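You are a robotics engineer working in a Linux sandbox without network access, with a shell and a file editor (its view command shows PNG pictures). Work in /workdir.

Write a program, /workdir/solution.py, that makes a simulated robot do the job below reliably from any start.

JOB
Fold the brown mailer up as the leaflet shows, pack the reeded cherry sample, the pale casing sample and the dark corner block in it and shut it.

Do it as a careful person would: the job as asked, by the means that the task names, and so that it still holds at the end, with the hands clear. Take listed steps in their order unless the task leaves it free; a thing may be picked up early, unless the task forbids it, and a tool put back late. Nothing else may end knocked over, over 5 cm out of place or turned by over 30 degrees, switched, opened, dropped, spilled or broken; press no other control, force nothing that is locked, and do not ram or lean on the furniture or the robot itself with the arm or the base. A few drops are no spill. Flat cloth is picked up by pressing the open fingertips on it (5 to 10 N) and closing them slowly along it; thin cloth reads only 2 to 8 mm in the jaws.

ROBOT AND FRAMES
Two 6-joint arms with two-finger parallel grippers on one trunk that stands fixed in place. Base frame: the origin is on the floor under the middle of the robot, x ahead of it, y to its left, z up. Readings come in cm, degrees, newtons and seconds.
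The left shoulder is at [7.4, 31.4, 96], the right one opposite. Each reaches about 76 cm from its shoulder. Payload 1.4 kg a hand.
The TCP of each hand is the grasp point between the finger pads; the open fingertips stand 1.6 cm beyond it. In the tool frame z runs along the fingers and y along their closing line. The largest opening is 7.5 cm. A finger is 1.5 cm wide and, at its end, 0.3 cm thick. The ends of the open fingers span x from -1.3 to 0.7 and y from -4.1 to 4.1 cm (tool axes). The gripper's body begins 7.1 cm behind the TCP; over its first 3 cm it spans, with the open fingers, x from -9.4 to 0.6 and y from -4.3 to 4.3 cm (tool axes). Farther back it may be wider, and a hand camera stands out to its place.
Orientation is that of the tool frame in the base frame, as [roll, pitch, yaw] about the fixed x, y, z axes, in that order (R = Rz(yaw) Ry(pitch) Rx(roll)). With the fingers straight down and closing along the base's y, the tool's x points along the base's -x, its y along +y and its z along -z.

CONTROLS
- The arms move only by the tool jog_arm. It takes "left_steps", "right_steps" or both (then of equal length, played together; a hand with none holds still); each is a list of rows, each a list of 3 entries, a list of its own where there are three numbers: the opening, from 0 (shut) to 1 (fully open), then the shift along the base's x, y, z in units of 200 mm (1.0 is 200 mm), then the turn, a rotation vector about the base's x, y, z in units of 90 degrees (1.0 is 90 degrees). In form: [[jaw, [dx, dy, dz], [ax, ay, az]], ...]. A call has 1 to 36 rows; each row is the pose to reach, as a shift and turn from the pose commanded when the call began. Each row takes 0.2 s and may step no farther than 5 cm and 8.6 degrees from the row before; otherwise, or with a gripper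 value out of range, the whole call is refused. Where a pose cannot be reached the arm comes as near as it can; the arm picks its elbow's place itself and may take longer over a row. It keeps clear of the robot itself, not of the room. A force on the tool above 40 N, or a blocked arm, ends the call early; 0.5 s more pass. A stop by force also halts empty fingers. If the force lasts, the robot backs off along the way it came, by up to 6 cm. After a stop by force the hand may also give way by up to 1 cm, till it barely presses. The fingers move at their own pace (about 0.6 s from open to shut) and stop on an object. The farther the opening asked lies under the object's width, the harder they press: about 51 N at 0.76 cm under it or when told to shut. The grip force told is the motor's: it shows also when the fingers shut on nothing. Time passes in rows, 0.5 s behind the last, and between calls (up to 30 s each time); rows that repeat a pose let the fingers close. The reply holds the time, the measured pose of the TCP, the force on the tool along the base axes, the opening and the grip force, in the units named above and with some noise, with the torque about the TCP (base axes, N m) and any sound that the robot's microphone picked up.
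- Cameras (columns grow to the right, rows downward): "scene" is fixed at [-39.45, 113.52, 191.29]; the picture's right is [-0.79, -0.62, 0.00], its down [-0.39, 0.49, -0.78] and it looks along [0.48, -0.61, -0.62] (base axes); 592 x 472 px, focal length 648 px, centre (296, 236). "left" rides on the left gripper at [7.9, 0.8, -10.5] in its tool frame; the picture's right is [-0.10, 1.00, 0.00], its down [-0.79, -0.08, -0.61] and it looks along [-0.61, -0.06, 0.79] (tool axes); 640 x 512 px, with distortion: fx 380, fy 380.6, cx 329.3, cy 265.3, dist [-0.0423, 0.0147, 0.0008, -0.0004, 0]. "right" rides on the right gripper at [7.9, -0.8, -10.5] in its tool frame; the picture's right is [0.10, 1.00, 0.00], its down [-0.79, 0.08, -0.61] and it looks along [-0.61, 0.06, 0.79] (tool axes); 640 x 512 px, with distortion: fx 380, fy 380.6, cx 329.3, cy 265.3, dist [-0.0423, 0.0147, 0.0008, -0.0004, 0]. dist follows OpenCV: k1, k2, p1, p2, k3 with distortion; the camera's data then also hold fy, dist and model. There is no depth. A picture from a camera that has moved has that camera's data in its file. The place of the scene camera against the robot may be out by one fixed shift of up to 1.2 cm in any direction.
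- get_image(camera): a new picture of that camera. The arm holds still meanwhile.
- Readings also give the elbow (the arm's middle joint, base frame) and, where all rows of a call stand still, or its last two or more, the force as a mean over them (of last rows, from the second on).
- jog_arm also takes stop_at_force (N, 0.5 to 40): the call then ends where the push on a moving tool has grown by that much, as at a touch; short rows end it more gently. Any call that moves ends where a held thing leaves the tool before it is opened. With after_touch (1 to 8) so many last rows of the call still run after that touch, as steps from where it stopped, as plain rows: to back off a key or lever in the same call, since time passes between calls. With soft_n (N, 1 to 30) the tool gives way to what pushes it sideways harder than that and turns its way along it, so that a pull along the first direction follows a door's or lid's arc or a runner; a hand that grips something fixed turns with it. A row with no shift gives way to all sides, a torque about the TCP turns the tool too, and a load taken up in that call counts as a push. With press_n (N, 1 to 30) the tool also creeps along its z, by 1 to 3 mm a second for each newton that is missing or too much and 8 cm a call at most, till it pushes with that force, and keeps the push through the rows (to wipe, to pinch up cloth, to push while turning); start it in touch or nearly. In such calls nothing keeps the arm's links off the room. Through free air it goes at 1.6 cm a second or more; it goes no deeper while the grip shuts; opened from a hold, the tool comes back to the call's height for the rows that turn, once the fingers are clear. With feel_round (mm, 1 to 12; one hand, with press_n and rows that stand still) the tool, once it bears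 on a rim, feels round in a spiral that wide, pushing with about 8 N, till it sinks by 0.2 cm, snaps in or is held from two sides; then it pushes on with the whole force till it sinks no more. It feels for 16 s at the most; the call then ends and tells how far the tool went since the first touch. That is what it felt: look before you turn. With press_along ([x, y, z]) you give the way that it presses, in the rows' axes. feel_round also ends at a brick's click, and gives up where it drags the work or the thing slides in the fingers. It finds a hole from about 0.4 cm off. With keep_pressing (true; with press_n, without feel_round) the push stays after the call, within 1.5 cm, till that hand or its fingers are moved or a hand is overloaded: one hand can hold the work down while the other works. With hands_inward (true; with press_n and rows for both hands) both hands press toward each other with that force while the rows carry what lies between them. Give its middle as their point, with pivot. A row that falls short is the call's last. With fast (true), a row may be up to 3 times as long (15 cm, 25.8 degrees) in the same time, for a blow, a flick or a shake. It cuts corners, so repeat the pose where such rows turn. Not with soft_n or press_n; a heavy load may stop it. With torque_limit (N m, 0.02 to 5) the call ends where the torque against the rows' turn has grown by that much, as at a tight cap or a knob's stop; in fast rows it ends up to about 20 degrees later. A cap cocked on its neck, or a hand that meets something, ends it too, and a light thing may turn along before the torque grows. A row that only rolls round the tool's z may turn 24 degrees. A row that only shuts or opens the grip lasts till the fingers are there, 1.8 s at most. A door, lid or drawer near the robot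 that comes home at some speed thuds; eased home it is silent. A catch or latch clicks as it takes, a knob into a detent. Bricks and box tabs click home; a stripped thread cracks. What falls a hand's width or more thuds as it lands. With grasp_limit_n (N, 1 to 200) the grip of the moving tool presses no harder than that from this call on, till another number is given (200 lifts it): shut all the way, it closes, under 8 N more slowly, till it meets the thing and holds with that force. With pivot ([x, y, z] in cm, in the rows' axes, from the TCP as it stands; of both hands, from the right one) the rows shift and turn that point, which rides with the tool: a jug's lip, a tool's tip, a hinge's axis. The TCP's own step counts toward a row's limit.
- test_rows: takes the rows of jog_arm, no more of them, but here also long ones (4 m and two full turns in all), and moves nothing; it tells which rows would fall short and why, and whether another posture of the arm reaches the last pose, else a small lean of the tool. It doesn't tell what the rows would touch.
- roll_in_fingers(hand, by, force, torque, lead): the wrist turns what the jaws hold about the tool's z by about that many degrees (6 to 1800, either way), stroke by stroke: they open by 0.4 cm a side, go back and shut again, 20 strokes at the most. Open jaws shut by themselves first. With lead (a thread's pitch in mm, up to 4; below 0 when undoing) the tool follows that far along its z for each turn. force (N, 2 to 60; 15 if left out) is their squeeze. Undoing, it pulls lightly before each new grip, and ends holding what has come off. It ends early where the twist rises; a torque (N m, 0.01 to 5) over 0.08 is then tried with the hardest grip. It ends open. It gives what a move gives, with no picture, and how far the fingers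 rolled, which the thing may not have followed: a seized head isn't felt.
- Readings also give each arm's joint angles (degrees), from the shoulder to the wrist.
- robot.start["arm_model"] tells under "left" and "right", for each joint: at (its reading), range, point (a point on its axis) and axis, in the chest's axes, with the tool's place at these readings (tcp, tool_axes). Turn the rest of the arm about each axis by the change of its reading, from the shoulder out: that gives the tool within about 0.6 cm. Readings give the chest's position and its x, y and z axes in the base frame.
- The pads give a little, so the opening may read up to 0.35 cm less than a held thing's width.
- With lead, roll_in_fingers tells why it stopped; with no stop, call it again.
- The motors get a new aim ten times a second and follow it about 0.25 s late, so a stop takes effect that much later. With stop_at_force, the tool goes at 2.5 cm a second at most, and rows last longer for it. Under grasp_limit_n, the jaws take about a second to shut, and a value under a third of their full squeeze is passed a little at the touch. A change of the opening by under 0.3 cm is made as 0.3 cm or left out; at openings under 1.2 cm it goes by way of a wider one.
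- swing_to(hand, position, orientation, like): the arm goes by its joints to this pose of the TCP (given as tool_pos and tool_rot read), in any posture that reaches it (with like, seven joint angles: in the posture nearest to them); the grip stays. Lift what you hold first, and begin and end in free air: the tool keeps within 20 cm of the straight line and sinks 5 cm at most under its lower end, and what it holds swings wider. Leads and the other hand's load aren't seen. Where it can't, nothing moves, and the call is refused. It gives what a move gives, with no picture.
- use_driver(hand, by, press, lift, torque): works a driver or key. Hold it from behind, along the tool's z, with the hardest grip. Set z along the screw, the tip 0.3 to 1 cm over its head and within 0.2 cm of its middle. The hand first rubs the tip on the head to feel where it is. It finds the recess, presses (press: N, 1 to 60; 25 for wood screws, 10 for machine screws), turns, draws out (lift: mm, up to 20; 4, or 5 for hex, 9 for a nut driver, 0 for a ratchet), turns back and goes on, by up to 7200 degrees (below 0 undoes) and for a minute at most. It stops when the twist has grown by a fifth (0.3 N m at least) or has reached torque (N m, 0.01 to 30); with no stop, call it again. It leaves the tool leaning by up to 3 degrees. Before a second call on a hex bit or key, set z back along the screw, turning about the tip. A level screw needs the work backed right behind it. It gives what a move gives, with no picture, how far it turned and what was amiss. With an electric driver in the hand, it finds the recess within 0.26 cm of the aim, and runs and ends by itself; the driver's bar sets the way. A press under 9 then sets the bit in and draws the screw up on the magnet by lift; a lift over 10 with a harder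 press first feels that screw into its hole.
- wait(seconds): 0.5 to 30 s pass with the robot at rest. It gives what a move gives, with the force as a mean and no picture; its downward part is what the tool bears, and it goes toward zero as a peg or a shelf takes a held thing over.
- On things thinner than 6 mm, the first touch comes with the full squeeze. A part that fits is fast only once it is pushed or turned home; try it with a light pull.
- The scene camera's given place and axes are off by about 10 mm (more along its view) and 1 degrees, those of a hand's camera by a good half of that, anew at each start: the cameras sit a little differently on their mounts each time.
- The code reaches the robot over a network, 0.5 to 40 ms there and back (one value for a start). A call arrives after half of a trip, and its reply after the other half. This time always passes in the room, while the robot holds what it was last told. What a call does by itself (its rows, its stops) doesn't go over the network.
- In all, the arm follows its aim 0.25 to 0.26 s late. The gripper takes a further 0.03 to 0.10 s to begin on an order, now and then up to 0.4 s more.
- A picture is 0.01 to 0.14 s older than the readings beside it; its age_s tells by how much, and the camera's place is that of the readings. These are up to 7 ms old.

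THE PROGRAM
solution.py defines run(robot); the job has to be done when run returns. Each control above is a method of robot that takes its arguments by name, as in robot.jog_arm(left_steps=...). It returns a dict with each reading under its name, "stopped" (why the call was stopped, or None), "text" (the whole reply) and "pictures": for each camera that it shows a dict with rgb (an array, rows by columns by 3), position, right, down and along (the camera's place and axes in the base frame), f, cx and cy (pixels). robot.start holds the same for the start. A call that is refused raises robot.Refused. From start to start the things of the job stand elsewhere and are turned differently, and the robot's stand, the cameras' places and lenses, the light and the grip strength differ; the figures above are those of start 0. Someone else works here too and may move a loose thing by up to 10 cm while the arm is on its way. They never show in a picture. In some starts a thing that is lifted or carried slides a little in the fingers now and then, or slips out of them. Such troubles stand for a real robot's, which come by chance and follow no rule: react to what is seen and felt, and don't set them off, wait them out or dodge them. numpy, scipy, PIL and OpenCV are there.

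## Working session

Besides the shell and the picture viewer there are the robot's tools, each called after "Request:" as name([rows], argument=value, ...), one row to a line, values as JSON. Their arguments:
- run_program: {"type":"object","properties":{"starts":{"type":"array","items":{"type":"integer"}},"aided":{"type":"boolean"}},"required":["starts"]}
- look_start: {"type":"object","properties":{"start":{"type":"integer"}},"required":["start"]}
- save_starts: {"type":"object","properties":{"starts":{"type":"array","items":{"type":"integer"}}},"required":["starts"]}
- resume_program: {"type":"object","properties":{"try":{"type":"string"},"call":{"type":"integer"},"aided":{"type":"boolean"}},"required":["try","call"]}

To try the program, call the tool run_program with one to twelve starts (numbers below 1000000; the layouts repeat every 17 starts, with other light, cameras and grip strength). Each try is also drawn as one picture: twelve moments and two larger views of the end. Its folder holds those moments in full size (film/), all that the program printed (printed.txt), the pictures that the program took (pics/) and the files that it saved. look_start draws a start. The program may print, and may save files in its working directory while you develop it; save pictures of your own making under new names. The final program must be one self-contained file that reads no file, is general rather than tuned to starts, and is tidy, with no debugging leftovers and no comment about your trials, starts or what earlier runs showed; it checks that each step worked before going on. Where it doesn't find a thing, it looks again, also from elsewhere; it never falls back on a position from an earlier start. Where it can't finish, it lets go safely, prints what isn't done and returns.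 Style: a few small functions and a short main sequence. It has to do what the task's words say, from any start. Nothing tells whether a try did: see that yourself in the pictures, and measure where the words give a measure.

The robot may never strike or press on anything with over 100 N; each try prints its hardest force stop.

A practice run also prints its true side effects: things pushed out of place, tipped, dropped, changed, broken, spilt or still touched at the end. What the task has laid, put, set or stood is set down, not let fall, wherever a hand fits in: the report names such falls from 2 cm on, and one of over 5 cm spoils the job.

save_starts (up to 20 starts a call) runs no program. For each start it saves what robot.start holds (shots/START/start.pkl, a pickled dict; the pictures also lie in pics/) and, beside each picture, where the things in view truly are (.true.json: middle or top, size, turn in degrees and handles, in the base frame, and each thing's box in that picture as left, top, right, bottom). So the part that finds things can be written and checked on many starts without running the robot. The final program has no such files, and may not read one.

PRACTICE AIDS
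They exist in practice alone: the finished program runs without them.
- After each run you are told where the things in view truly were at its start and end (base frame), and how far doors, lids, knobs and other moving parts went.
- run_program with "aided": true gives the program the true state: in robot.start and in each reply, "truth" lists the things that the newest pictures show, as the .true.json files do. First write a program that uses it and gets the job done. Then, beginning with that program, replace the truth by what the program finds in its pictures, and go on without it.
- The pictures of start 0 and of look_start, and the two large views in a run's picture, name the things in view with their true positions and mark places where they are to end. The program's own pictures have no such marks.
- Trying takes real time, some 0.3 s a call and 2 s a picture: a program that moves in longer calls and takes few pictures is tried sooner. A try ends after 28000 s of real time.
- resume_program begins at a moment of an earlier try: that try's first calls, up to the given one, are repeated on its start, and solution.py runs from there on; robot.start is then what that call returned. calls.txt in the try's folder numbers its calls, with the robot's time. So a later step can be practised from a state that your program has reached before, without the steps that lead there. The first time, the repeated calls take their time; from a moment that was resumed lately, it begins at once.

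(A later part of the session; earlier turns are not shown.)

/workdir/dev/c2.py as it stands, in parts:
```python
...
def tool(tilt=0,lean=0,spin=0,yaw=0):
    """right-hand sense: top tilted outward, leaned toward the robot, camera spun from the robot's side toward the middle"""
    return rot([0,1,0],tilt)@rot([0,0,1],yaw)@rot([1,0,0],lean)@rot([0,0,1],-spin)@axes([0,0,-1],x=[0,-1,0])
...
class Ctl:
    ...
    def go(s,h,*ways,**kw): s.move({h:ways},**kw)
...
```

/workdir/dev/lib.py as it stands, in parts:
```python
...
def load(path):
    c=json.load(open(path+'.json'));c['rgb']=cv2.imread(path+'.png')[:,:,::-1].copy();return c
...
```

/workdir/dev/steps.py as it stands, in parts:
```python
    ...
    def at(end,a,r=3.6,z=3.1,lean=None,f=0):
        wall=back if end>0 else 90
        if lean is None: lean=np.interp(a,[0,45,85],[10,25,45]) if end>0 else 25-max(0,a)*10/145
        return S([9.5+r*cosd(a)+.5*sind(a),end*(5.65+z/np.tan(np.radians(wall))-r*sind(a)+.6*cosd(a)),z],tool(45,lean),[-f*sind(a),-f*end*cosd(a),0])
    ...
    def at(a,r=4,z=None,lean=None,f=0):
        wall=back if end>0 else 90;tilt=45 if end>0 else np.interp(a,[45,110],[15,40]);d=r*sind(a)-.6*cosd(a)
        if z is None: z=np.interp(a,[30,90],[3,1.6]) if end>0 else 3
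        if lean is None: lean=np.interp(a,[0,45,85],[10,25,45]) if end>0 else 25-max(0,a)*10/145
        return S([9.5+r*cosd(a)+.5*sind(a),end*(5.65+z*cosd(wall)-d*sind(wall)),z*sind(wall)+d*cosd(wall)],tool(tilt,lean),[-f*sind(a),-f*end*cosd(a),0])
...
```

```bash
cd /workdir; cat dev/steps.py
```

```text
from c2 import *
cosd=lambda a:np.cos(np.radians(a));sind=lambda a:np.sin(np.radians(a))
def reaching(h,p,least=0):
    d=A(p[:2])-[6,30*SIGN[h]];lean=np.clip((np.linalg.norm(d)-42)*2,least,38);u=A([*unit(d),0])
    return axes(u*sind(lean)-A([0,0,cosd(lean)]),x=-u)
def poke(h,p,z,push=(0,0,0),R=None): return Way(pose([p[0],p[1],74+z],reaching(h,p) if R is None else R),np.zeros(3),A(push,float),0)
PAIRS=[([18,0],[-18,0]),([0,-9.5],[0,25]),([12.5,-8.8],[-11,18.5]),([-12.5,-8.8],[11,18.5])]
def drag(b,goal,N=5):
    for i in range(8):
        box=b.box();turn=wrap(yaw_of(goal)-yaw_of(box))
        if abs(turn)<4 and np.linalg.norm(box[:2,3]-goal[:2,3])<1.5: return
        turn=np.clip(turn*1.25,-50,50);c=app(box,[0,3,0]);shift=app(goal,[0,3,0])-c
        at=lambda p,t:c+shift*t+rot([0,0,1],turn*t)@(app(box,[*p,0])-c)
        pair=max((q for p in PAIRS for q in (p,p[::-1])),key=lambda p:unit(at(p[0],.5)-at(p[1],.5))[1])
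        spot=lambda h,t:at(pair[H.index(h)],t)
        b.move({h:[poke(h,spot(h,0),6),poke(h,spot(h,0),1.2)] for h in H})
        b.move({h:[poke(h,spot(h,0),.1,[0,0,-N])] for h in H},step=.4)
        ts=np.linspace(0,1,12)[1:]
        b.move({h:[poke(h,spot(h,t),.1,.5*N*unit(spot(h,t)-spot(h,t-.01))-[0,0,N]) for t in ts] for h in H},step=1.5)
        b.move({h:[poke(h,spot(h,1),.1,[0,0,-N]),poke(h,spot(h,1),1),poke(h,spot(h,1),6)] for h in H})
def hold(b,S,out,away,tilt,N=15):
    R=tool(tilt);b.arm[S.h].bias*=0
    b.go(S.h,S([out+4*sind(tilt),away,8],R),S([out,away,1.2],R))
    b.go(S.h,S([out,away,.1],R,[0,0,-2]),S([out,away,.1],R,[0,0,-N]),step=.4)
def unhold(b,S,out,away,tilt):
    R=tool(tilt);b.go(S.h,S([out,away,.3],R),S([out+3,away,5],R),S([out+12,away,14],R))
def under(b,S,edge,away,length,part,f=7,jaw=.9,H=3.2,tilt=29):
    w=3.75*jaw+.12;h=S.h;a=b.arm[h]
    back=lambda z:np.sqrt(length**2-z*z)-length
    P=lambda x,z,tilt=0,lean=-5,yaw=7,f=0,fz=0:S([edge+x,away+w,z],tool(tilt,lean,90,yaw),[-f,0,fz],jaw,A([.54,w,0]))
    for i in range(5):
        a.bias*=0
        b.go(h,P(2.5,6),P(1,1))
        b.go(h,P(1,-.4,fz=-.5),step=.3);z=S.of(a.tip()@pose(a.point))[2]
        b.go(h,P(0,z-.25,f=4,fz=-.5),P(0,z-.25,f=8,fz=-.5),P(0,z-.25,f=8,fz=-.5),step=.2)
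        b.go(h,P(0,z-.25,f=f,fz=-.5),P(0,.7,f=f),step=.15)
        b.go(h,P(back(1.5),1.5,f=f),P(back(H*.7),H*.7,12,12,f=f),P(back(H),H,tilt,21,5,f=f),P(back(H),H,tilt,21,-8,f=f*.4),step=.3,turn=4)
        if (b.truth['brown mailer']['tilt'] if part=='base' else b.now(part))>3 or hasattr(b,'dry'): 
            print('under',i);p=A([.54,-w,-2.2]);c=S.of(a.tip(a.goal),p)+[0,0,.5]
            b.go(h,S(c,tool(tilt,21,90,-13),jaw=jaw,point=p),S(c+[0,0,.5],tool(22,33,90,-10),jaw=jaw,point=p),turn=5)
            b.go(h,S([edge-2.5,away,2.6],tool(55),jaw=.7,point=pad(.7)),step=.5,turn=5);return
        b.go(h,P(1,6,10,10))
    raise Trouble('not under')
def U(a): return A([cosd(a),0,sind(a)])
def N(a): return A([-sind(a),0,cosd(a)])
K=.3
def torque(a): return K*(.4*a+6)
def back_wall(b):
    box=b.box();S,O=Side('right',box),Side('left',box);pivot=A([-5.65,-4,.15]);h=S.h
    b.go(h,S([18,0,14],tool(7,0,90),jaw=.9));hold(b,O,8.5,0,55,14);b.look(h)
    under(b,S,11.95,-2,17.6,'base');b.show(S,'fork')
    b.go(h,*[S(pivot+17.6*U(a)+[0,4-a/6,0],tool(54,a-10),jaw=.7,point=pad(.7)+[0,0,-2.4]) for a in(18,26,34)])
    b.go(h,*[S(pivot+10.3*U(33),tool(56,24),jaw=j,point=pad(j)) for j in(.7,.5,.4,.3,.2,.1,.04,0,0,0)],step=1);b.show(S,'pinch')
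    b.go(O.h,O([8.5,0,.3],tool(55)),O([12,0,3.5],tool(55)),O([32,0,10],tool(30)),O([42,0,25],tool(10)))
    W=lambda base,y,down=0,jaw=0,r=10.3:S(pivot+(r-4.5)*U(base)+[box[1,3]+5.65-y,2,0],tool(90-base,24),[0,0,-down],jaw,[0,0,4.93])
    b.go(h,W(33,-24),*[W(t,-24,3) for t in range(40,131,5)],W(135,-24,5));b.wait(6)
    b.go(h,*[W(t,-24,2) for t in range(130,69,-10)],W(70,-20),W(70,2),*[W(t,2,1) for t in(60,45,35,25)],tol=.2);b.see(S,'low',('scene',))
    b.keep['box']=box
def back_over(b,base=25,r=4.8):
    box=b.keep['box'];S,O=Side('right',box),Side('left',box);y=2;h=S.h;b.arm[O.h].bias*=0
    hinge=A([box[1,3]-y,-2,.15]);mirror=A([-hinge[0],-3.5,.15])
    W=lambda base,push=(0,0,0),jaw=0,r=10.3:S(hinge+r*U(base)+[0,-2,0],tool(90-base,24),push,jaw)
    P=lambda wall,f=0,off=.2:O(mirror+r*U(wall-base)-off*N(wall-base),tool(np.interp(wall,[80,150],[60,45]),20),f*N(wall-base))
    b.go(O.h,O(mirror+[22,0,6],tool(55,20)),O(mirror+[12,0,3.5],tool(60,20)),P(70),tol=.3)
    for ws in((80,90,100),(110,120,130),(138,145),(151,156),(160,)):
        fs=[np.interp(w,[70,130,158],[0,10,16]) for w in ws]
        b.move({O.h:[P(w,f) for w,f in zip(ws,fs)],h:[W(base,.3*f*N(base)-[.7*f*sind(w-base),0,2]) for w,f in zip(ws,fs)]},step=.5,tol=.3,tries=2)
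        b.see(O,ws[-1],('scene',));b.show(S)
    b.wait(12);b.see(O,'held',H+('scene',))
    for a in b.arm.values(): a.bias*=0
    b.move({O.h:[P(140,7),P(120,4),P(100),P(80),O(mirror+[14,0,4],tool(60,20)),O(mirror+[30,0,8],tool(40,20)),O(mirror+[40,0,25],tool(10,10))],h:[W(base,[-5,0,-1]),W(base,[-3,0,-1]),W(base,[0,0,-1])]})
    b.see(S,'let go',('scene',))
    b.go(h,*[W(t,[0,0,-1]) for t in(40,55,70,86)],tol=.2)
    b.go(h,W(86,jaw=.3),W(86,jaw=.7),W(86,jaw=.7),W(86,jaw=.7,r=22),S([22,-4,26],tool(10,10),jaw=.7));b.see(S,'free',('scene',))
    b.keep['flat']=pose([box[0,3],y-5.65,74],box[:3,:3])
STATION=pose([43,0,74],rot([0,0,1],-90))
def front_wall(b):
    box=b.keep['flat'];S=Side('left',box);h=S.h;pivot=A([5.65,-5,.15]);b.arm[h].bias*=0
    W=lambda base,wall,r=3.2,jaw=0,down=0:S(pivot+11.3*U(180-base)+r*U(180-base-wall),tool(base+wall-90,24),[0,0,-down],jaw)
    b.go(h,W(80,0,13,.8),W(80,0,3.2,.8),tol=.2)
    b.go(h,*[W(80,0,jaw=j) for j in(.6,.4,.2,.1,0,0,0)]);b.show(S,'pinch');print(b.st[h+'_opening'])
    b.go(h,W(70,0),W(60,0),*[W(60*(1-t),90*t) for t in(.2,.4,.6,.8,1)],W(0,90,down=2),turn=4,step=1.5);b.show(S,'down')
    w=W(0,90,down=1)
    b.go(h,*[w._replace(T=blend(box,STATION,t)@inv(box)@w.T) for t in np.linspace(0,1,10)[1:]],turn=5)
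    S=Side(h,STATION);b.go(h,S([5,-5.65,3.35],tool(24,0,-90),[0,0,-4]));b.look('scene');b.show(S,'turned')
def ears(b,h,back=78):
    S=Side(h,STATION);arm=b.arm[h];arm.bias*=0
    def at(end,a,r=3.6,z=3.1,lean=None,f=0):
        wall=back if end>0 else 90
        if lean is None: lean=np.interp(a,[0,45,85],[10,25,45]) if end>0 else 25-max(0,a)*10/145
        return S([9.5+r*cosd(a)+.5*sind(a),end*(5.65+z/np.tan(np.radians(wall))-r*sind(a)+.6*cosd(a)),z],tool(45,lean),[-f*sind(a),-f*end*cosd(a),0])
    b.go(h,at(1,0,14,12,15),at(1,-20,7,4,10),at(1,-28),tol=.3)
    for end in(1,-1):
        for ts in((0,15,30,45,60,75),(90,105,120),(135,150)):
            b.go(h,*[at(end,t,f=min(2,t/30)) for t in ts],step=1,tol=.3)
        b.wait(7);b.see(S,'held',(OTHER[h],'scene'));arm.bias*=0
        b.go(h,at(end,120),at(end,90),at(end,70),at(end,60,8,9))
        if end>0: b.go(h,at(-1,-20,6,10),at(-1,-32),tol=.3)
    b.see(S,'ears')
def holder(O,wall=90,roll=0,down=0,jaw=0,x=5):
    w=O([x,-5.65-3.2*cosd(wall),.15+3.2*sind(wall)],rot([1,0,0],90-wall)@tool(24,0,-90),[0,0,-down],jaw)
    edge=O.M@pose([9.8,0,0]);return w._replace(T=edge@pose(R=rot([0,1,0],roll))@inv(edge)@w.T)
def rolled(O,w,by):
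    edge=O.M@pose([9.8,0,0]);return w._replace(T=edge@pose(R=rot([0,1,0],by))@inv(edge)@w.T,push=w.push*0)
def raise_side(b,h,grip,L=30):
    S,O=Side(h,STATION),Side(OTHER[h],STATION);b.arm[h].bias*=0
    def B(x,z,tilt,gap): return S([x,.5,z],tool(tilt,L),jaw=gap/7.5,point=-pad(gap/7.5))
    b.move({O.h:[rolled(O,grip,8)],h:[S([27,.5,10],tool(45,25)),S([27,.5,1.2],tool(55,25))]},tol=.3)
    b.go(h,S([20,.5,1.2],tool(55,25)),step=1)
    arc=lambda a:S(A([9.83,.5,.15])+10.3*U(a),tool(55,25))
    b.move({O.h:[rolled(O,grip,8),rolled(O,grip,4),grip],h:[arc(a) for a in(10,20,30,40,50)]},step=1)
    b.go(h,B(16.3,8.3,58,2.5),B(14.5,8,55,4.7),B(12,8.8,55,4.7),B(10,9.2,55,4.7),step=1,tol=.25);b.see(S,'up',(O.h,'scene'))
def roll(b,h,L=30):
    S,O=Side(h,STATION),Side(OTHER[h],STATION)
    def see(t): c='CLICK' if 'click' in b.last['text'] else '';b.see(S,f"{t} {b.st[h+'_opening']} {c}",(O.h,'scene'))
    def B(x,z,tilt,gap,fx=0,fz=0): return S([x,.3,z],tool(tilt,L),[-fx,0,-fz],jaw=gap/7.5,point=-pad(gap/7.5)+[.3,0,0])
    top=lambda a:B(9.83-2.8*sind(a)+.2*cosd(a),6.44+2.8*cosd(a)+.2*sind(a),50,4.8,4*cosd(a),4*sind(a))
    for ts in((15,30,45),(60,75),(90,100)): b.go(h,*map(top,ts),step=.6,tol=.25);see(ts[-1])
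    b.wait(5)
    def inner(a,r,tilt):
        x=9.13-r*cosd(a)-.15*sind(a);return B(x,6.44-r*sind(a)+.15*cosd(a),tilt,(10-x)/cosd(tilt),0,4)
    for ps in(((10,2.1,35),(25,2.2,20)),((45,2.5,10),),((60,3,3),(72,3.8,0)),((82,4.3,0),),((90,4.6,0),)):
        b.go(h,*[inner(*p) for p in ps],step=.4,turn=4,tol=.25);see(ps[-1][0])
def clamped(S,y=.6,z=.6,jaw=0,down=0,tilt=0): return S([9.5,y,z],tool(tilt,40),[0,0,-down],jaw,A([.54,0,0]))
def clamp(b,h):
    S,O=Side(h,STATION),Side(OTHER[h],STATION);b.arm[h].bias*=0
    b.move({O.h:[holder(O,91,0,4)],h:[S([16,-1,12],tool(15,35),jaw=.6),S([10,.9,9],tool(0,40),jaw=.6)]})
    b.go(h,clamped(S,.9,2.2,.6),tol=.15);b.see(S,'over',(h,'scene'))
    b.go(h,clamped(S,.9,2.2,.25),clamped(S,.9,2.2,.12),*[clamped(S,.9,2.2,0)]*5,grasp_limit_n=10);b.see(S,f"light {b.st[h+'_opening']}",(h,'scene'))
    for y,z,f in((.8,1.6,6),(.7,1.1,10),(.6,.7,14),(.6,.7,18)):
        b.go(h,clamped(S,y,z,0,f),step=.2);b.see(S,f,('scene',))
def ear(b,S,end,back=78,top=132):
    h=S.h;arm=b.arm[h];arm.bias*=0
    def at(a,r=4,z=None,lean=None,f=0):
        wall=back if end>0 else 90;tilt=45 if end>0 else np.interp(a,[45,110],[15,40]);d=r*sind(a)-.6*cosd(a)
        if z is None: z=np.interp(a,[30,90],[3,1.6]) if end>0 else 3
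        if lean is None: lean=np.interp(a,[0,45,85],[10,25,45]) if end>0 else 25-max(0,a)*10/145
        return S([9.5+r*cosd(a)+.5*sind(a),end*(5.65+z*cosd(wall)-d*sind(wall)),z*sind(wall)+d*cosd(wall)],tool(tilt,lean),[-f*sind(a),-f*end*cosd(a),0])
    b.go(h,*([at(0,14,12,15),at(-20,7,4,10),at(-28)] if end>0 else [at(-30,5,11),at(-32)]),tol=.3)
    for ts in((0,15,30,45,60,75),(90,105),(120,top)):
        b.go(h,*[at(t,f=min(2,t/30)) for t in ts],step=1,tol=.3)
    b.wait(9);b.see(S,'held',(OTHER[h],'scene'));arm.bias*=0
    b.go(h,at(110),at(90),at(70),at(60,5,10));b.see(S,'ear')
def prefold(b,S,O,grip):
    h=S.h;b.arm[h].bias*=0
    b.move({O.h:[rolled(O,grip,8)],h:[S([27,0,10],tool(45,25)),S([27,0,1.2],tool(55,25))]},tol=.3)
    b.go(h,S([20.5,0,1.2],tool(55,25)),step=1)
    arc=lambda a,f=0:S(A([16.12,0,.15])+4.5*U(a)-.35*N(a),tool(55-max(0,a-110)*.4,25),f*N(a))
    b.move({O.h:[rolled(O,grip,8),rolled(O,grip,4),grip],h:[arc(a) for a in(20,35,50)]},step=1);b.see(S,'50',(O.h,'scene'))
    for ts in((70,90,110),(125,140,152)): b.go(h,*[arc(a,3) for a in ts],step=1,tol=.3)
    b.wait(9);b.see(S,'held',(O.h,'scene'));b.arm[h].bias*=0
    b.go(h,arc(130),arc(100),arc(80),S([22,0,10],tool(35,25)));b.see(S,'strip')
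def raise_L(b,S,O,grip):
    h=S.h;b.arm[h].bias*=0
    b.move({O.h:[rolled(O,grip,8)],h:[S([22,0,10],tool(45,25)),S([21,0,1],tool(58,25))]},tol=.3)
    b.go(h,S([14.8,0,1],tool(58,25)),step=1)
    arc=lambda a,f=0:S(A([9.83,0,.15])+4.6*U(a)-.35*N(a),tool(58,25),f*N(a))
    b.move({O.h:[rolled(O,grip,8),rolled(O,grip,4),grip],h:[arc(a) for a in(20,32,45)]},step=1);b.see(S,'45',(O.h,'scene'))
    b.go(h,*[arc(a,a/15) for a in(55,65,75,83,90)],step=.5,tol=.3)
    b.wait(7);b.see(S,'held',(O.h,'scene'));b.arm[h].bias*=0
    b.go(h,arc(70),arc(45),S([17,0,4],tool(58,25)));b.see(S,'L',(O.h,'scene'))
def close_roll(b,S,O,y=.3,L=28):
    h=S.h;b.arm[h].bias*=0
    def see(t): b.see(S,f"{t} {b.st[h+'_opening']}",(O.h,'scene'))
    def V(p,tilt,gap,f=(0,0,0)): return S([p[0],y,p[2]],tool(tilt,L),f,gap/7.5,pad(gap/7.5))
    def vee(a,r,tilt,f=0): return V(A([9.83,0,.15])+r*U(a)-.15*N(a),tilt,(6.4-r)/sind(tilt+a-90),f*(N(a)-U(a)))
    def inner(a,r,tilt,f=4):
        x=9.13-r*cosd(a)-.15*sind(a);z=6.44-r*sind(a)+.15*cosd(a);gap=(10-x)/cosd(tilt)
        return V([10,0,z-gap*sind(tilt)],tilt,gap,[0,0,-f*cosd(a)])
    b.go(h,V([19,0,6],58,6),V([19,0,6],58,6),V([16,0,4.4],58,6),tol=.3)
    b.go(h,vee(50,4.5,58),step=.5);see('vee')
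    b.go(h,vee(60,4.4,50,1),vee(70,4.3,42,2),vee(80,4.1,33,2),vee(90,3.95,24,3),step=.4,turn=4,tol=.3,tries=2);see(90)
    b.go(h,inner(15,4.7,12,2),inner(30,4.9,4,2),inner(45,5,0,2),inner(60,5.3,0,2),step=.4,turn=4,tol=.3,tries=2);see(60)
    b.go(h,*[V([10,0,1.6],0,g) for g in(3.2,2.8,2.4,2,1.6,1.2,.7,0,0,0)],step=.4,turn=4);see('shut')
    b.wait(3);see('shut')
    b.go(h,*[V([10.3,0,1.6],0,2)]*4);see('open')
def nudge(b,S):
    h=S.h;b.arm[h].bias*=0;R=tool(55,5)
    b.go(h,S([19,6,14],R),S([18,13,14],R),S([10.5,12,12.5],R),S([10.5,8,12.5],R))
    b.go(h,S([10.5,4.8,12.5],R,[0,-1.5,0]),step=.6,tol=.3);b.see(S,'nudge',('scene',));b.arm[h].bias*=0
    b.go(h,S([10.5,7,12.5],R),step=.4);b.go(h,S([10.5,10,12.5],R),S([19,10,14],R));b.wait(2);b.see(S,'nudged',('scene',))

def on_roll(S,down=4,jaw=0,z=2.8): return S([9.5,.3,z],tool(0,28),[0,0,-down],jaw)
def pack(b,h,name,X):
    a=b.arm[h];a.bias*=0;b.look('scene');t=b.truth[name];c=A(t['centre']);wide=4.6 if 'block' in name else 4.4
    radial=np.degrees(np.arctan2(c[1]-30*SIGN[h],c[0]-6));step=90 if 'block' in name else 180
    heading=radial+(t['yaw']+90-radial+step/2)%step-step/2;print(name,t['yaw'],t.get('size'),heading)
    def at(p,heading,z,gap,down=0):
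        R=rot([0,0,1],heading);return Way(pose([p[0],p[1],74+z]-.35*R[:,0],R@rot([0,1,0],-25)@DOWN),A([.54,0,0]),A([0,0,-down]),gap/7.5)
    b.go(h,at(c,heading,14,7),at(c,heading,3.5,7),tol=.25);b.go(h,at(c,heading,.45,7),step=1,tol=.25)
    b.go(h,*[at(c,heading,.45,g) for g in(5.5,4.5,3,3,3)],grasp_limit_n=30);print('grip',b.st[h+'_opening'],b.st[h+'_grip_force'])
    box=b.box();S=Side(h,box)
    P=lambda x,z,gap=3,tilt=0,down=0:S([x,0,z],tool(tilt,25),[0,0,-down],gap/7.5,A([.54,0,0]))
    x=min(X,3.8)
    b.go(h,at(c,heading,12,3),P(x,12),P(x,8),tol=.25);b.go(h,P(x,3),step=1,tol=.2);b.go(h,P(x,.65,down=2),step=.5);b.see(S,'down',('scene',))
    b.go(h,*[P(x,.8,wide+.6)]*3,*([P(X+.3,1.1,wide+.6,-15)] if X else []),step=.5,turn=3,tol=.2)
    b.go(h,P(x,8,wide+.6,-10*bool(X)),P(x,14,wide+.6));b.look('scene');print(name,app(inv(b.box()),b.truth[name]['centre']),b.truth[name]['yaw'],name in b.fresh,b.where())
    b.go(h,S([24,-6,22],tool(10,10),jaw=.7))
```

Request:
resume_program(try="072_start16", call=336, aided=true)

```text
start 16: the program ran to its end; ended at 527 s after 33 calls; force stops 1, the hardest at 40 N; side effects: sample corner is still touched; picture: runs/073_start16/film.png
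truly, at the start (base frame, cm): brown mailer middle [41.6, -4.5, 74.1], turned -86.0 degrees; reeded cherry sample middle [33.2, 26.8, 74.9], turned 104.0 degrees; brown mailer inside top [42.0, -4.5, 74.3], turned -86.0 degrees; pale casing sample middle [57.8, 17.8, 74.9], turned -105.0 degrees; dark corner block middle [48.6, -40.5, 74.9], turned -137.0 degrees; brown mailer right front ear middle [33.8, -17.1, 74.1], turned to -0.0 degrees (shut 90.0, open 0.0); brown mailer right outer wall middle [42.5, -17.5, 74.1], turned to -0.0 degrees (shut 90.0, open 0.0); brown mailer right wall top middle [42.8, -20.9, 74.1], turned to 0.0 degrees (shut 90.0, open 0.0); brown mailer right inner wall middle [43.1, -24.4, 74.1], turned to 0.0 degrees (shut 90.0, open 0.0); brown mailer front wall middle [32.8, -5.2, 74.1], turned to 0.0 degrees (shut 90.0, open 0.0); brown mailer right back ear middle [51.1, -15.8, 74.1], turned to 0.0 degrees (shut 90.0, open 0.0); brown mailer left front ear middle [32.0, 6.8, 74.1], turned to -0.0 degrees (shut 90.0, open 0.0); brown mailer left inner wall middle [40.1, 15.4, 74.1], turned to 0.0 degrees (shut 90.0, open 0.0); brown mailer left wall top middle [40.3, 11.9, 74.1], turned to 0.0 degrees (shut 90.0, open 0.0); brown mailer left outer wall middle [40.6, 8.5, 74.1], turned to -0.0 degrees (shut 90.0, open 0.0); brown mailer back wall middle [50.4, -3.8, 74.1], turned to -0.0 degrees (shut 90.0, open 0.0)
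truly, at the end (base frame, cm): brown mailer middle [34.7, -20.5, 79.8], turned -56.0 degrees; brown mailer inside top [34.8, -20.4, 79.4], turned -56.0 degrees; pale casing sample middle [42.6, 5.0, 74.9], turned -93.0 degrees; dark corner block middle [37.9, -23.7, 86.5], turned -57.0 degrees; brown mailer front wall middle [37.2, -18.8, 85.4], turned to 91.2 degrees (shut 90.0, open 0.0); brown mailer right front ear middle [42.4, -26.7, 82.9], turned to 89.5 degrees (shut 90.0, open 0.0); brown mailer right inner wall middle [42.5, -26.2, 79.8], turned to 95.0 degrees (shut 90.0, open 0.0); brown mailer right outer wall middle [42.8, -26.9, 79.8], turned to 89.6 degrees (shut 90.0, open 0.0); brown mailer right wall top middle [45.2, -24.8, 79.8], turned to 84.4 degrees (shut 90.0, open 0.0); brown mailer right back ear middle [42.5, -26.7, 76.7], turned to 89.5 degrees (shut 90.0, open 0.0); brown mailer back wall middle [37.3, -18.7, 74.2], turned to 90.3 degrees (shut 90.0, open 0.0); brown mailer left front ear middle [31.8, -11.0, 82.9], turned to 89.5 degrees (shut 90.0, open 0.0); brown mailer left inner wall middle [32.3, -11.1, 79.8], turned to 96.8 degrees (shut 90.0, open 0.0); brown mailer left outer wall middle [31.8, -10.6, 79.8], turned to 89.6 degrees (shut 90.0, open 0.0); brown mailer left wall top middle [34.6, -9.1, 79.8], turned to 82.5 degrees (shut 90.0, open 0.0); brown mailer left back ear middle [31.8, -10.9, 76.7], turned to 89.5 degrees (shut 90.0, open 0.0)
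truly, parts that move: brown mailer right front ear turns from 90 (shut) to 0 (open) degrees: -0 at the start, -0 to 89.9 on the way, 89.5 at the end; brown mailer right outer wall turns from 90 (shut) to 0 (open) degrees: -0 at the start, -0 to 90.4 on the way, 89.6 at the end; brown mailer right wall top turns from 90 (shut) to 0 (open) degrees: 0 at the start, 0 to 84.4 on the way, 84.4 at the end; brown mailer right inner wall turns from 90 (shut) to 0 (open) degrees: 0 at the start, 0 to 96.9 on the way, 95 at the end; brown mailer front wall turns from 90 (shut) to 0 (open) degrees: 0 at the start, 0 to 91.2 on the way, 91.2 at the end; brown mailer right back ear turns from 90 (shut) to 0 (open) degrees: 0 at the start, 0 to 89.9 on the way, 89.5 at the end; brown mailer left front ear turns from 90 (shut) to 0 (open) degrees: -0 at the start, -0 to 90 on the way, 89.5 at the end; brown mailer left inner wall turns from 90 (shut) to 0 (open) degrees: 0 at the start, 0 to 103.4 on the way, 96.8 at the end
pale casing sample -109.0 [4.4, 7.5, 1.8] -19.0
grip 4.28 27.0
#355 down l [ 4.5 -1.3  0.2] e [ 0.7 -1.2 -0.4] F [-1  1  6] fw=89 lbe=90 low=90 lwt=82 rfe=90 riw=95 row=90 rwt=84 box[31.7, -21.7, 79.8] y-58 t90
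pale casing sample [-16.9  23.4   0.9] -93.0 True box[31.7, -21.7, 79.8] y-58 t90
dark corner block -137.0 [4.6, 4.6, 1.8] -47.0
grip 4.49 27.4
TROUBLE call 369: stopped in row 2 (right hand): the force on the tool passed its limit at 40 N (the readings are from after the stop); the commanded pose is now the measured one
```

View /workdir/runs/073_start16/film.png

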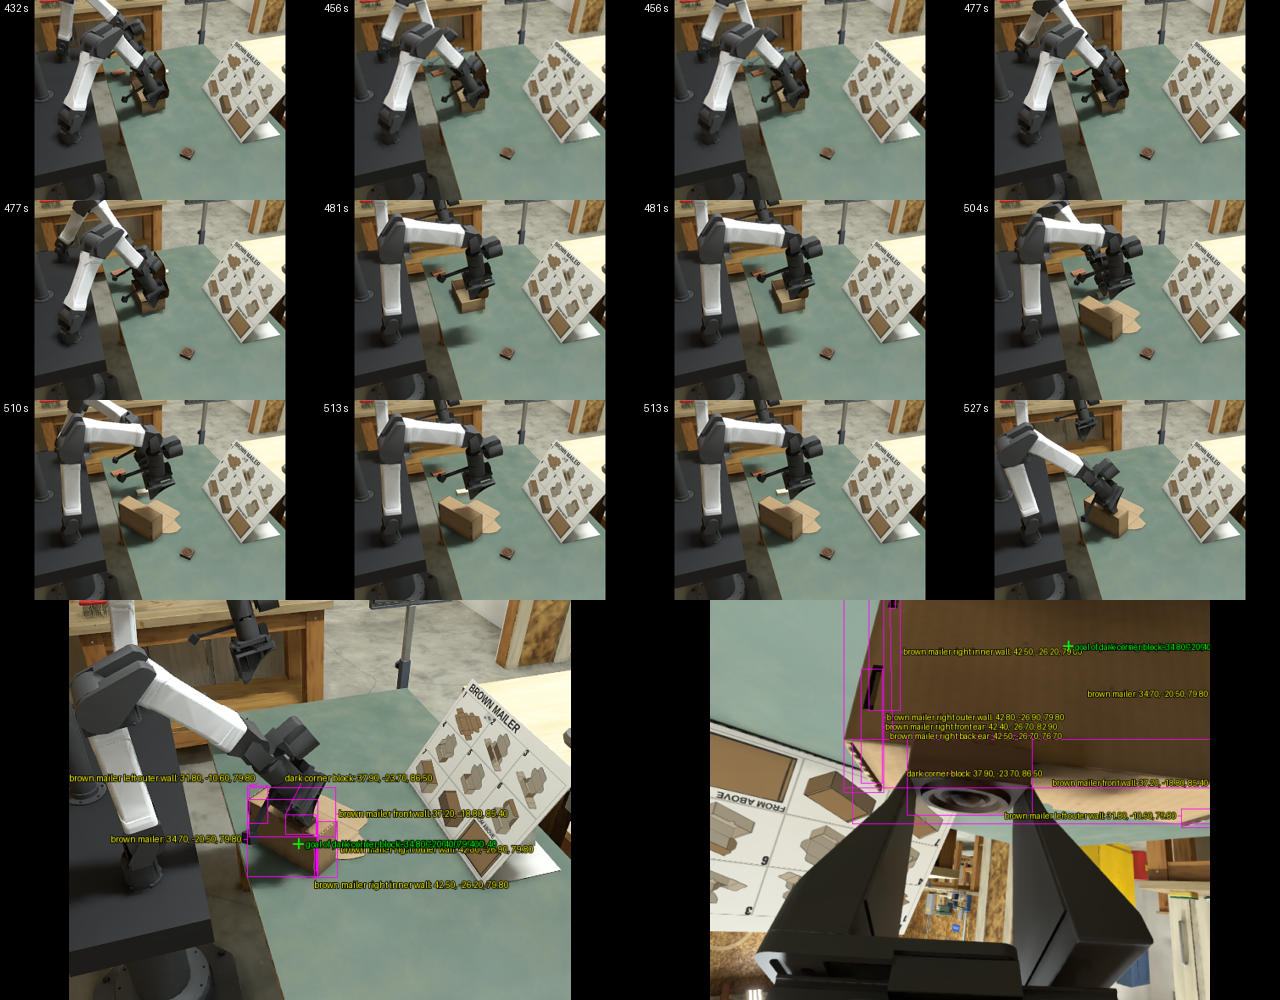

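```bash
cd /workdir; ls runs/073_start16 runs/073_start16/pics runs/073_start16/film; tail -35 runs/073_start16/calls.txt | cut -c1-200; cat dev/mont.py
```

```text
runs/073_start16:
calls.txt
film
film.png
log.pkl
pics
printed.txt
solution.py

runs/073_start16/film:
00_432s.png
01_456s.png
02_456s.png
03_477s.png
04_477s.png
05_481s.png
06_481s.png
07_504s.png
08_510s.png
09_513s.png
10_513s.png
11_527s.png

runs/073_start16/pics:
388_scene.json
388_scene.png
389_scene.json
389_scene.png
391_scene.json
391_scene.png
407_scene.json
407_scene.png
412_scene.json
412_scene.png
414_scene.json
414_scene.png
335 476.6 s get_image
336 476.6 s get_image
337 476.7 s get_image
338 480.5 s jog_arm
339 480.5 s get_image
340 484.1 s jog_arm
341 485.1 s jog_arm
342 486.4 s jog_arm
343 488.6 s jog_arm
344 492.5 s jog_arm
345 493.6 s jog_arm
346 494.8 s jog_arm
347 495.7 s jog_arm
348 496.7 s jog_arm
349 498.5 s jog_arm
350 499.4 s jog_arm
351 500.4 s jog_arm
352 501.3 s jog_arm
353 502.3 s jog_arm
354 503.8 s jog_arm
355 503.9 s get_image
356 506.2 s jog_arm
357 507.2 s jog_arm
358 508.1 s jog_arm
359 509.9 s jog_arm
360 509.9 s get_image
361 512.5 s jog_arm
362 512.5 s get_image
363 515.9 s jog_arm
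364 517.3 s jog_arm
365 519.4 s jog_arm
366 524.0 s jog_arm
367 525.0 s jog_arm
368 525.9 s jog_arm
369 526.9 s jog_arm
import sys,cv2,numpy as np,glob,os
# usage: mont.py run cols scale names...
rn=sys.argv[1].split(':');run=sorted(glob.glob('/workdir/runs/%03d_%s'%(int(rn[0]),'start'+rn[1] if len(rn)>1 else '*')))[0];cols=int(sys.argv[2]);sc=float(sys.argv[3])
fs=[]
for a in sys.argv[4:]:
    if a=='all': fs+=sorted(glob.glob(run+'/pics/*.png'))[3:]
    elif a.startswith('f'): fs+=sorted(glob.glob(run+'/film/%02d_*.png'%int(a[1:])))
    elif '-' in a:
        lo,hi=map(int,a.split('-'));fs+=[f for f in sorted(glob.glob(run+'/pics/*.png')) if lo<=int(os.path.basename(f).split('_')[0])<=hi]
    elif a.isdigit(): fs+=sorted(glob.glob(run+'/pics/%03d_*.png'%int(a)))
    else: fs+=sorted(glob.glob(run+'/'+a))
T=[]
for f in fs:
    im=cv2.imread(f);k=min(640/im.shape[1],512/im.shape[0],1);im=cv2.resize(im,None,fx=k,fy=k,interpolation=cv2.INTER_AREA) if k<1 else im
    c=np.zeros((512,640,3),np.uint8);c[:im.shape[0],:im.shape[1]]=im
    c=cv2.resize(c,None,fx=sc,fy=sc,interpolation=cv2.INTER_AREA if sc<1 else cv2.INTER_CUBIC)
    cv2.putText(c,os.path.basename(f)[:-4],(4,16),0,.55,(0,255,255),2);T.append(c)
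while len(T)%cols: T.append(T[0]*0)
cv2.imwrite('/workdir/tmp/m.png',np.vstack([np.hstack(T[i:i+cols]) for i in range(0,len(T),cols)]))
print(len(fs))
```

```bash
cd /workdir; python dev/mont.py 73 3 0.8 389 391 407 f5 f7 f8; python - <<'E'
import pickle,sys
sys.path.insert(0,'dev')
from c2 import *
L=pickle.load(open('runs/073_start16/log.pkl','rb'))
for e in L[:20]:
    t={x['name']:x for x in (e['truth'] or [])}
    b=t.get('brown mailer')
    print(e['n'],e['st']['left_tool_pos'],e['st']['left_tool_rot'],e['st']['left_force'],b and (b['centre'],b['yaw'],b['tilt']))
E
```

```text
6
336 [41.68, 6.5, 78.16] [-176.1, 32.4, -178.3] [-1.9, 1.9, 1.4] ([43.1, -1.1, 74.2], -89.0, 0)
337 [41.68, 6.5, 78.16] [-176.1, 32.4, -178.3] [-1.9, 1.9, 1.4] ([43.1, -1.1, 74.2], -89.0, 0)
338 [36.23, 22.4, 98.49] [-168.5, 16.3, -178.4] [-2.0, -1.5, -2.2] ([43.1, -1.0, 74.1], -89.0, 0)
339 [36.23, 22.4, 98.49] [-168.5, 16.3, -178.4] [-2.0, -1.5, -2.2] ([43.1, -1.0, 74.1], -89.0, 0)
340 [57.01, 20.23, 81.04] [178.6, 31.0, 159.1] [-0.3, 0.8, 2.8] ([43.1, -1.0, 74.1], -89.0, 0)
341 [57.04, 20.43, 80.78] [178.3, 31.2, 159.0] [-0.7, -0.1, 1.6] ([43.1, -1.0, 74.1], -89.0, 0)
342 [57.09, 20.12, 77.73] [179.0, 31.2, 159.3] [0.8, 0.5, 1.5] ([43.1, -1.0, 74.1], -89.0, 0)
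343 [57.16, 20.25, 77.82] [178.2, 31.2, 158.7] [0.2, 0.4, 0.9] ([43.1, -1.0, 74.1], -89.0, 0)
344 [43.95, 0.38, 88.02] [-172.3, 33.6, -175.7] [1.4, 0.9, 10.9] ([37.7, -14.8, 74.5], -83.0, 3)
345 [44.15, 0.29, 87.87] [-171.8, 34.3, -175.1] [-2.2, 4.9, 13.1] ([37.7, -14.8, 74.5], -83.0, 4)
346 [44.07, 0.24, 87.73] [-171.7, 34.1, -175.0] [0.4, 5.1, 16.6] ([37.7, -14.8, 74.5], -83.0, 4)
347 [43.98, 0.19, 87.6] [-171.4, 33.7, -174.7] [0.9, 4.6, 20.4] ([37.7, -14.8, 74.6], -83.0, 4)
348 [43.87, 0.23, 87.35] [-171.7, 33.2, -175.0] [-0.7, 7.4, 23.0] ([37.7, -14.8, 74.6], -83.0, 4)
349 [39.81, 1.9, 76.94] [-179.8, 24.8, 179.0] [0.6, 0.2, 9.7] ([31.7, -21.7, 79.8], -58.0, 90)
350 [39.97, 2.0, 77.13] [-179.8, 25.0, 179.1] [3.3, -2.9, 3.4] ([31.7, -21.7, 79.8], -58.0, 90)
351 [40.21, 2.21, 77.27] [-179.4, 24.9, 179.4] [3.2, -3.8, 0.0] ([31.7, -21.7, 79.8], -58.0, 90)
352 [40.42, 2.09, 77.69] [-178.4, 24.9, 179.7] [-0.6, 0.6, -2.6] ([31.7, -21.7, 79.8], -58.0, 90)
353 [41.59, 1.14, 79.37] [-176.0, 27.5, -178.9] [3.8, -4.0, -1.9] ([31.7, -21.7, 79.8], -58.0, 90)
354 [41.08, 1.61, 77.21] [-177.1, 26.6, -179.2] [0.8, -0.8, 6.5] ([31.7, -21.7, 79.8], -58.0, 90)
355 [41.08, 1.61, 77.21] [-177.1, 26.6, -179.2] [0.8, -0.8, 6.5] ([31.7, -21.7, 79.8], -58.0, 90)
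```

View /workdir/tmp/m.png

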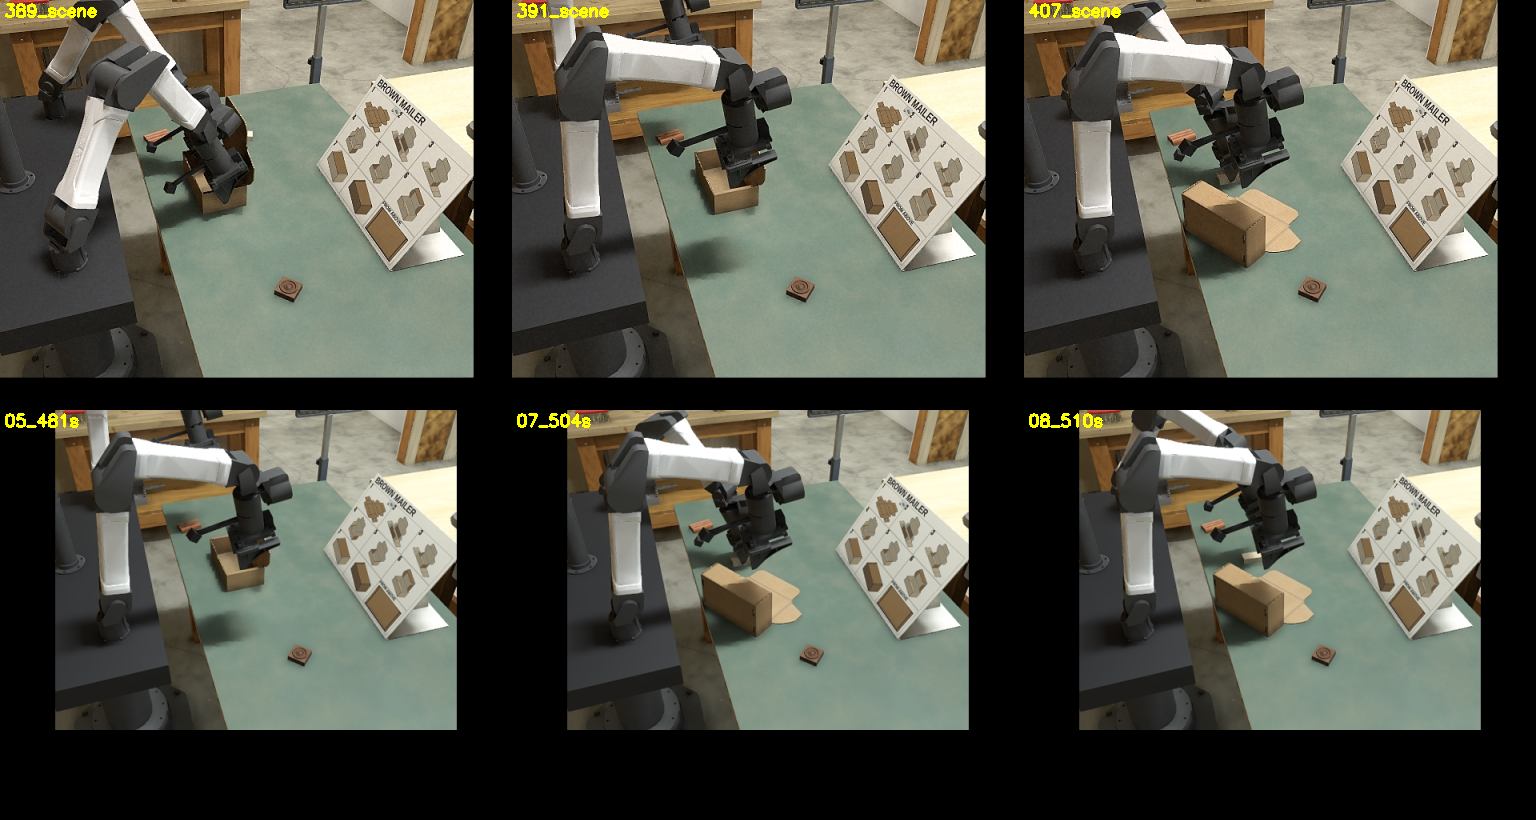

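```bash
cd /workdir; python - <<'E'
s=open('dev/steps.py').read()
s=s.replace("b.go(h,at(c,heading,12,3),P(x,12),P(x,8),tol=.25)","b.go(h,at(c,heading,12,3),S([24,-2,12],tool(0,25),jaw=.4),P(x,12),P(x,8),tol=.25)")
open('dev/steps.py','w').write(s)
E
```

```text
(no output)
```

Request:
resume_program(try="072_start16", call=336, aided=true)

```text
start 16: the program ran to its end; ended at 553 s after 47 calls; force stops 0; side effects: none; picture: runs/074_start16/film.png
truly, at the start (base frame, cm): brown mailer middle [41.6, -4.5, 74.1], turned -86.0 degrees; reeded cherry sample middle [33.2, 26.8, 74.9], turned 104.0 degrees; brown mailer inside top [42.0, -4.5, 74.3], turned -86.0 degrees; pale casing sample middle [57.8, 17.8, 74.9], turned -105.0 degrees; dark corner block middle [48.6, -40.5, 74.9], turned -137.0 degrees; brown mailer right front ear middle [33.8, -17.1, 74.1], turned to -0.0 degrees (shut 90.0, open 0.0); brown mailer right outer wall middle [42.5, -17.5, 74.1], turned to -0.0 degrees (shut 90.0, open 0.0); brown mailer right wall top middle [42.8, -20.9, 74.1], turned to 0.0 degrees (shut 90.0, open 0.0); brown mailer right inner wall middle [43.1, -24.4, 74.1], turned to 0.0 degrees (shut 90.0, open 0.0); brown mailer front wall middle [32.8, -5.2, 74.1], turned to 0.0 degrees (shut 90.0, open 0.0); brown mailer right back ear middle [51.1, -15.8, 74.1], turned to 0.0 degrees (shut 90.0, open 0.0); brown mailer left front ear middle [32.0, 6.8, 74.1], turned to -0.0 degrees (shut 90.0, open 0.0); brown mailer left inner wall middle [40.1, 15.4, 74.1], turned to 0.0 degrees (shut 90.0, open 0.0); brown mailer left wall top middle [40.3, 11.9, 74.1], turned to 0.0 degrees (shut 90.0, open 0.0); brown mailer left outer wall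 middle [40.6, 8.5, 74.1], turned to -0.0 degrees (shut 90.0, open 0.0); brown mailer back wall middle [50.4, -3.8, 74.1], turned to -0.0 degrees (shut 90.0, open 0.0)
truly, at the end (base frame, cm): brown mailer middle [44.1, -1.2, 74.1], turned -88.0 degrees; reeded cherry sample middle [43.9, -0.9, 75.2], turned 93.0 degrees; brown mailer inside top [44.5, -1.2, 74.3], turned -88.0 degrees; pale casing sample middle [43.6, 4.4, 75.2], turned -88.0 degrees; dark corner block middle [44.5, -6.8, 75.2], turned -83.0 degrees; brown mailer left lid wing middle [49.6, 10.1, 86.0], turned to 0.1 degrees (shut 90.0, open 0.0); brown mailer right lid wing middle [50.5, -12.0, 86.0], turned to 1.2 degrees (shut 90.0, open 0.0); brown mailer left wall top middle [43.7, 8.3, 80.5], turned to 82.4 degrees (shut 90.0, open 0.0); brown mailer right wall top middle [44.5, -10.7, 80.5], turned to 84.3 degrees (shut 90.0, open 0.0); brown mailer left front ear middle [40.5, 8.2, 77.2], turned to 89.5 degrees (shut 90.0, open 0.0); brown mailer left outer wall middle [43.7, 8.6, 77.3], turned to 89.6 degrees (shut 90.0, open 0.0); brown mailer left inner wall middle [43.7, 7.9, 77.4], turned to 96.9 degrees (shut 90.0, open 0.0); brown mailer right outer wall middle [44.5, -11.1, 77.3], turned to 89.6 degrees (shut 90.0, open 0.0); brown mailer right inner wall middle [44.5, -10.3, 77.4], turned to 95.0 degrees (shut 90.0, open 0.0); brown mailer left back ear middle [46.9, 8.4, 77.2], turned to 89.5 degrees (shut 90.0, open 0.0); brown mailer tuck flap middle [50.4, -0.9, 94.2], turned to 0.0 degrees (shut 90.0, open 0.0)
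truly, parts that move: brown mailer right front ear turns from 90 (shut) to 0 (open) degrees: -0 at the start, -0 to 89.7 on the way, 89.5 at the end; brown mailer right outer wall turns from 90 (shut) to 0 (open) degrees: -0 at the start, -0 to 90.2 on the way, 89.6 at the end; brown mailer right wall top turns from 90 (shut) to 0 (open) degrees: 0 at the start, 0 to 84.3 on the way, 84.3 at the end; brown mailer right inner wall turns from 90 (shut) to 0 (open) degrees: 0 at the start, 0 to 96.3 on the way, 95 at the end; brown mailer front wall turns from 90 (shut) to 0 (open) degrees: 0 at the start, 0 to 89.3 on the way, 89.3 at the end; brown mailer right back ear turns from 90 (shut) to 0 (open) degrees: 0 at the start, 0 to 0 on the way, 0 at the end; brown mailer left front ear turns from 90 (shut) to 0 (open) degrees: -0 at the start, -0 to 89.5 on the way, 89.5 at the end; brown mailer left inner wall turns from 90 (shut) to 0 (open) degrees: 0 at the start, 0 to 97 on the way, 96.9 at the end
pale casing sample -109.0 [4.4, 7.5, 1.8] -19.0
grip 4.28 27.0
#351 down l [ 4.1 -0.5  0.9] e [ 0.3 -0.5  0.3] F [-1  1  8] bw=89 fw=89 lfe=90 liw=97 low=90 lwt=82 rfe=90 riw=95 row=90 box[43.1, -1.0, 74.1] y-89 t0
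pale casing sample [-5.7 -0.3  1.2] -89.0 True box[43.5, -1.1, 74.1] y-89 t0
dark corner block -137.0 [4.6, 4.6, 1.8] -47.0
grip 4.52 27.0
#364 down r [ 4.1 -0.6  0.4] e [ 0.3 -0.6 -0.3] F [ 1 -3  4] bw=89 fw=89 lfe=90 liw=97 low=90 lwt=82 rfe=90 riw=95 row=90 rwt=84 box[43.5, -1.1, 74.1] y-89 t0
dark corner block [ 4.  -0.3  1.2] -88.0 False box[43.8, -1.2, 74.1] y-88 t0
reeded cherry sample 104.0 [4.4, 7.5, 1.8] 13.999999999999972
grip 4.28 28.3
#377 down l [ 0.3 -0.3  0.9] e [ 0.3 -0.3  0.3] F [ 0 -1  5] bw=89 fw=89 lfe=90 liw=97 low=90 lwt=82 rfe=90 riw=95 row=90 rwt=84 box[43.9, -1.2, 74.1] y-88 t0
reeded cherry sample [-0.3 -0.2  1.2] 93.0 True box[44.1, -1.2, 74.1] y-88 t0
CHECK packed 383 fw=89 lfe=90 liw=97 low=90 lwt=82 rfe=90 riw=95 row=90 rwt=84 box[44.1, -1.2, 74.1] y-88 t0
```

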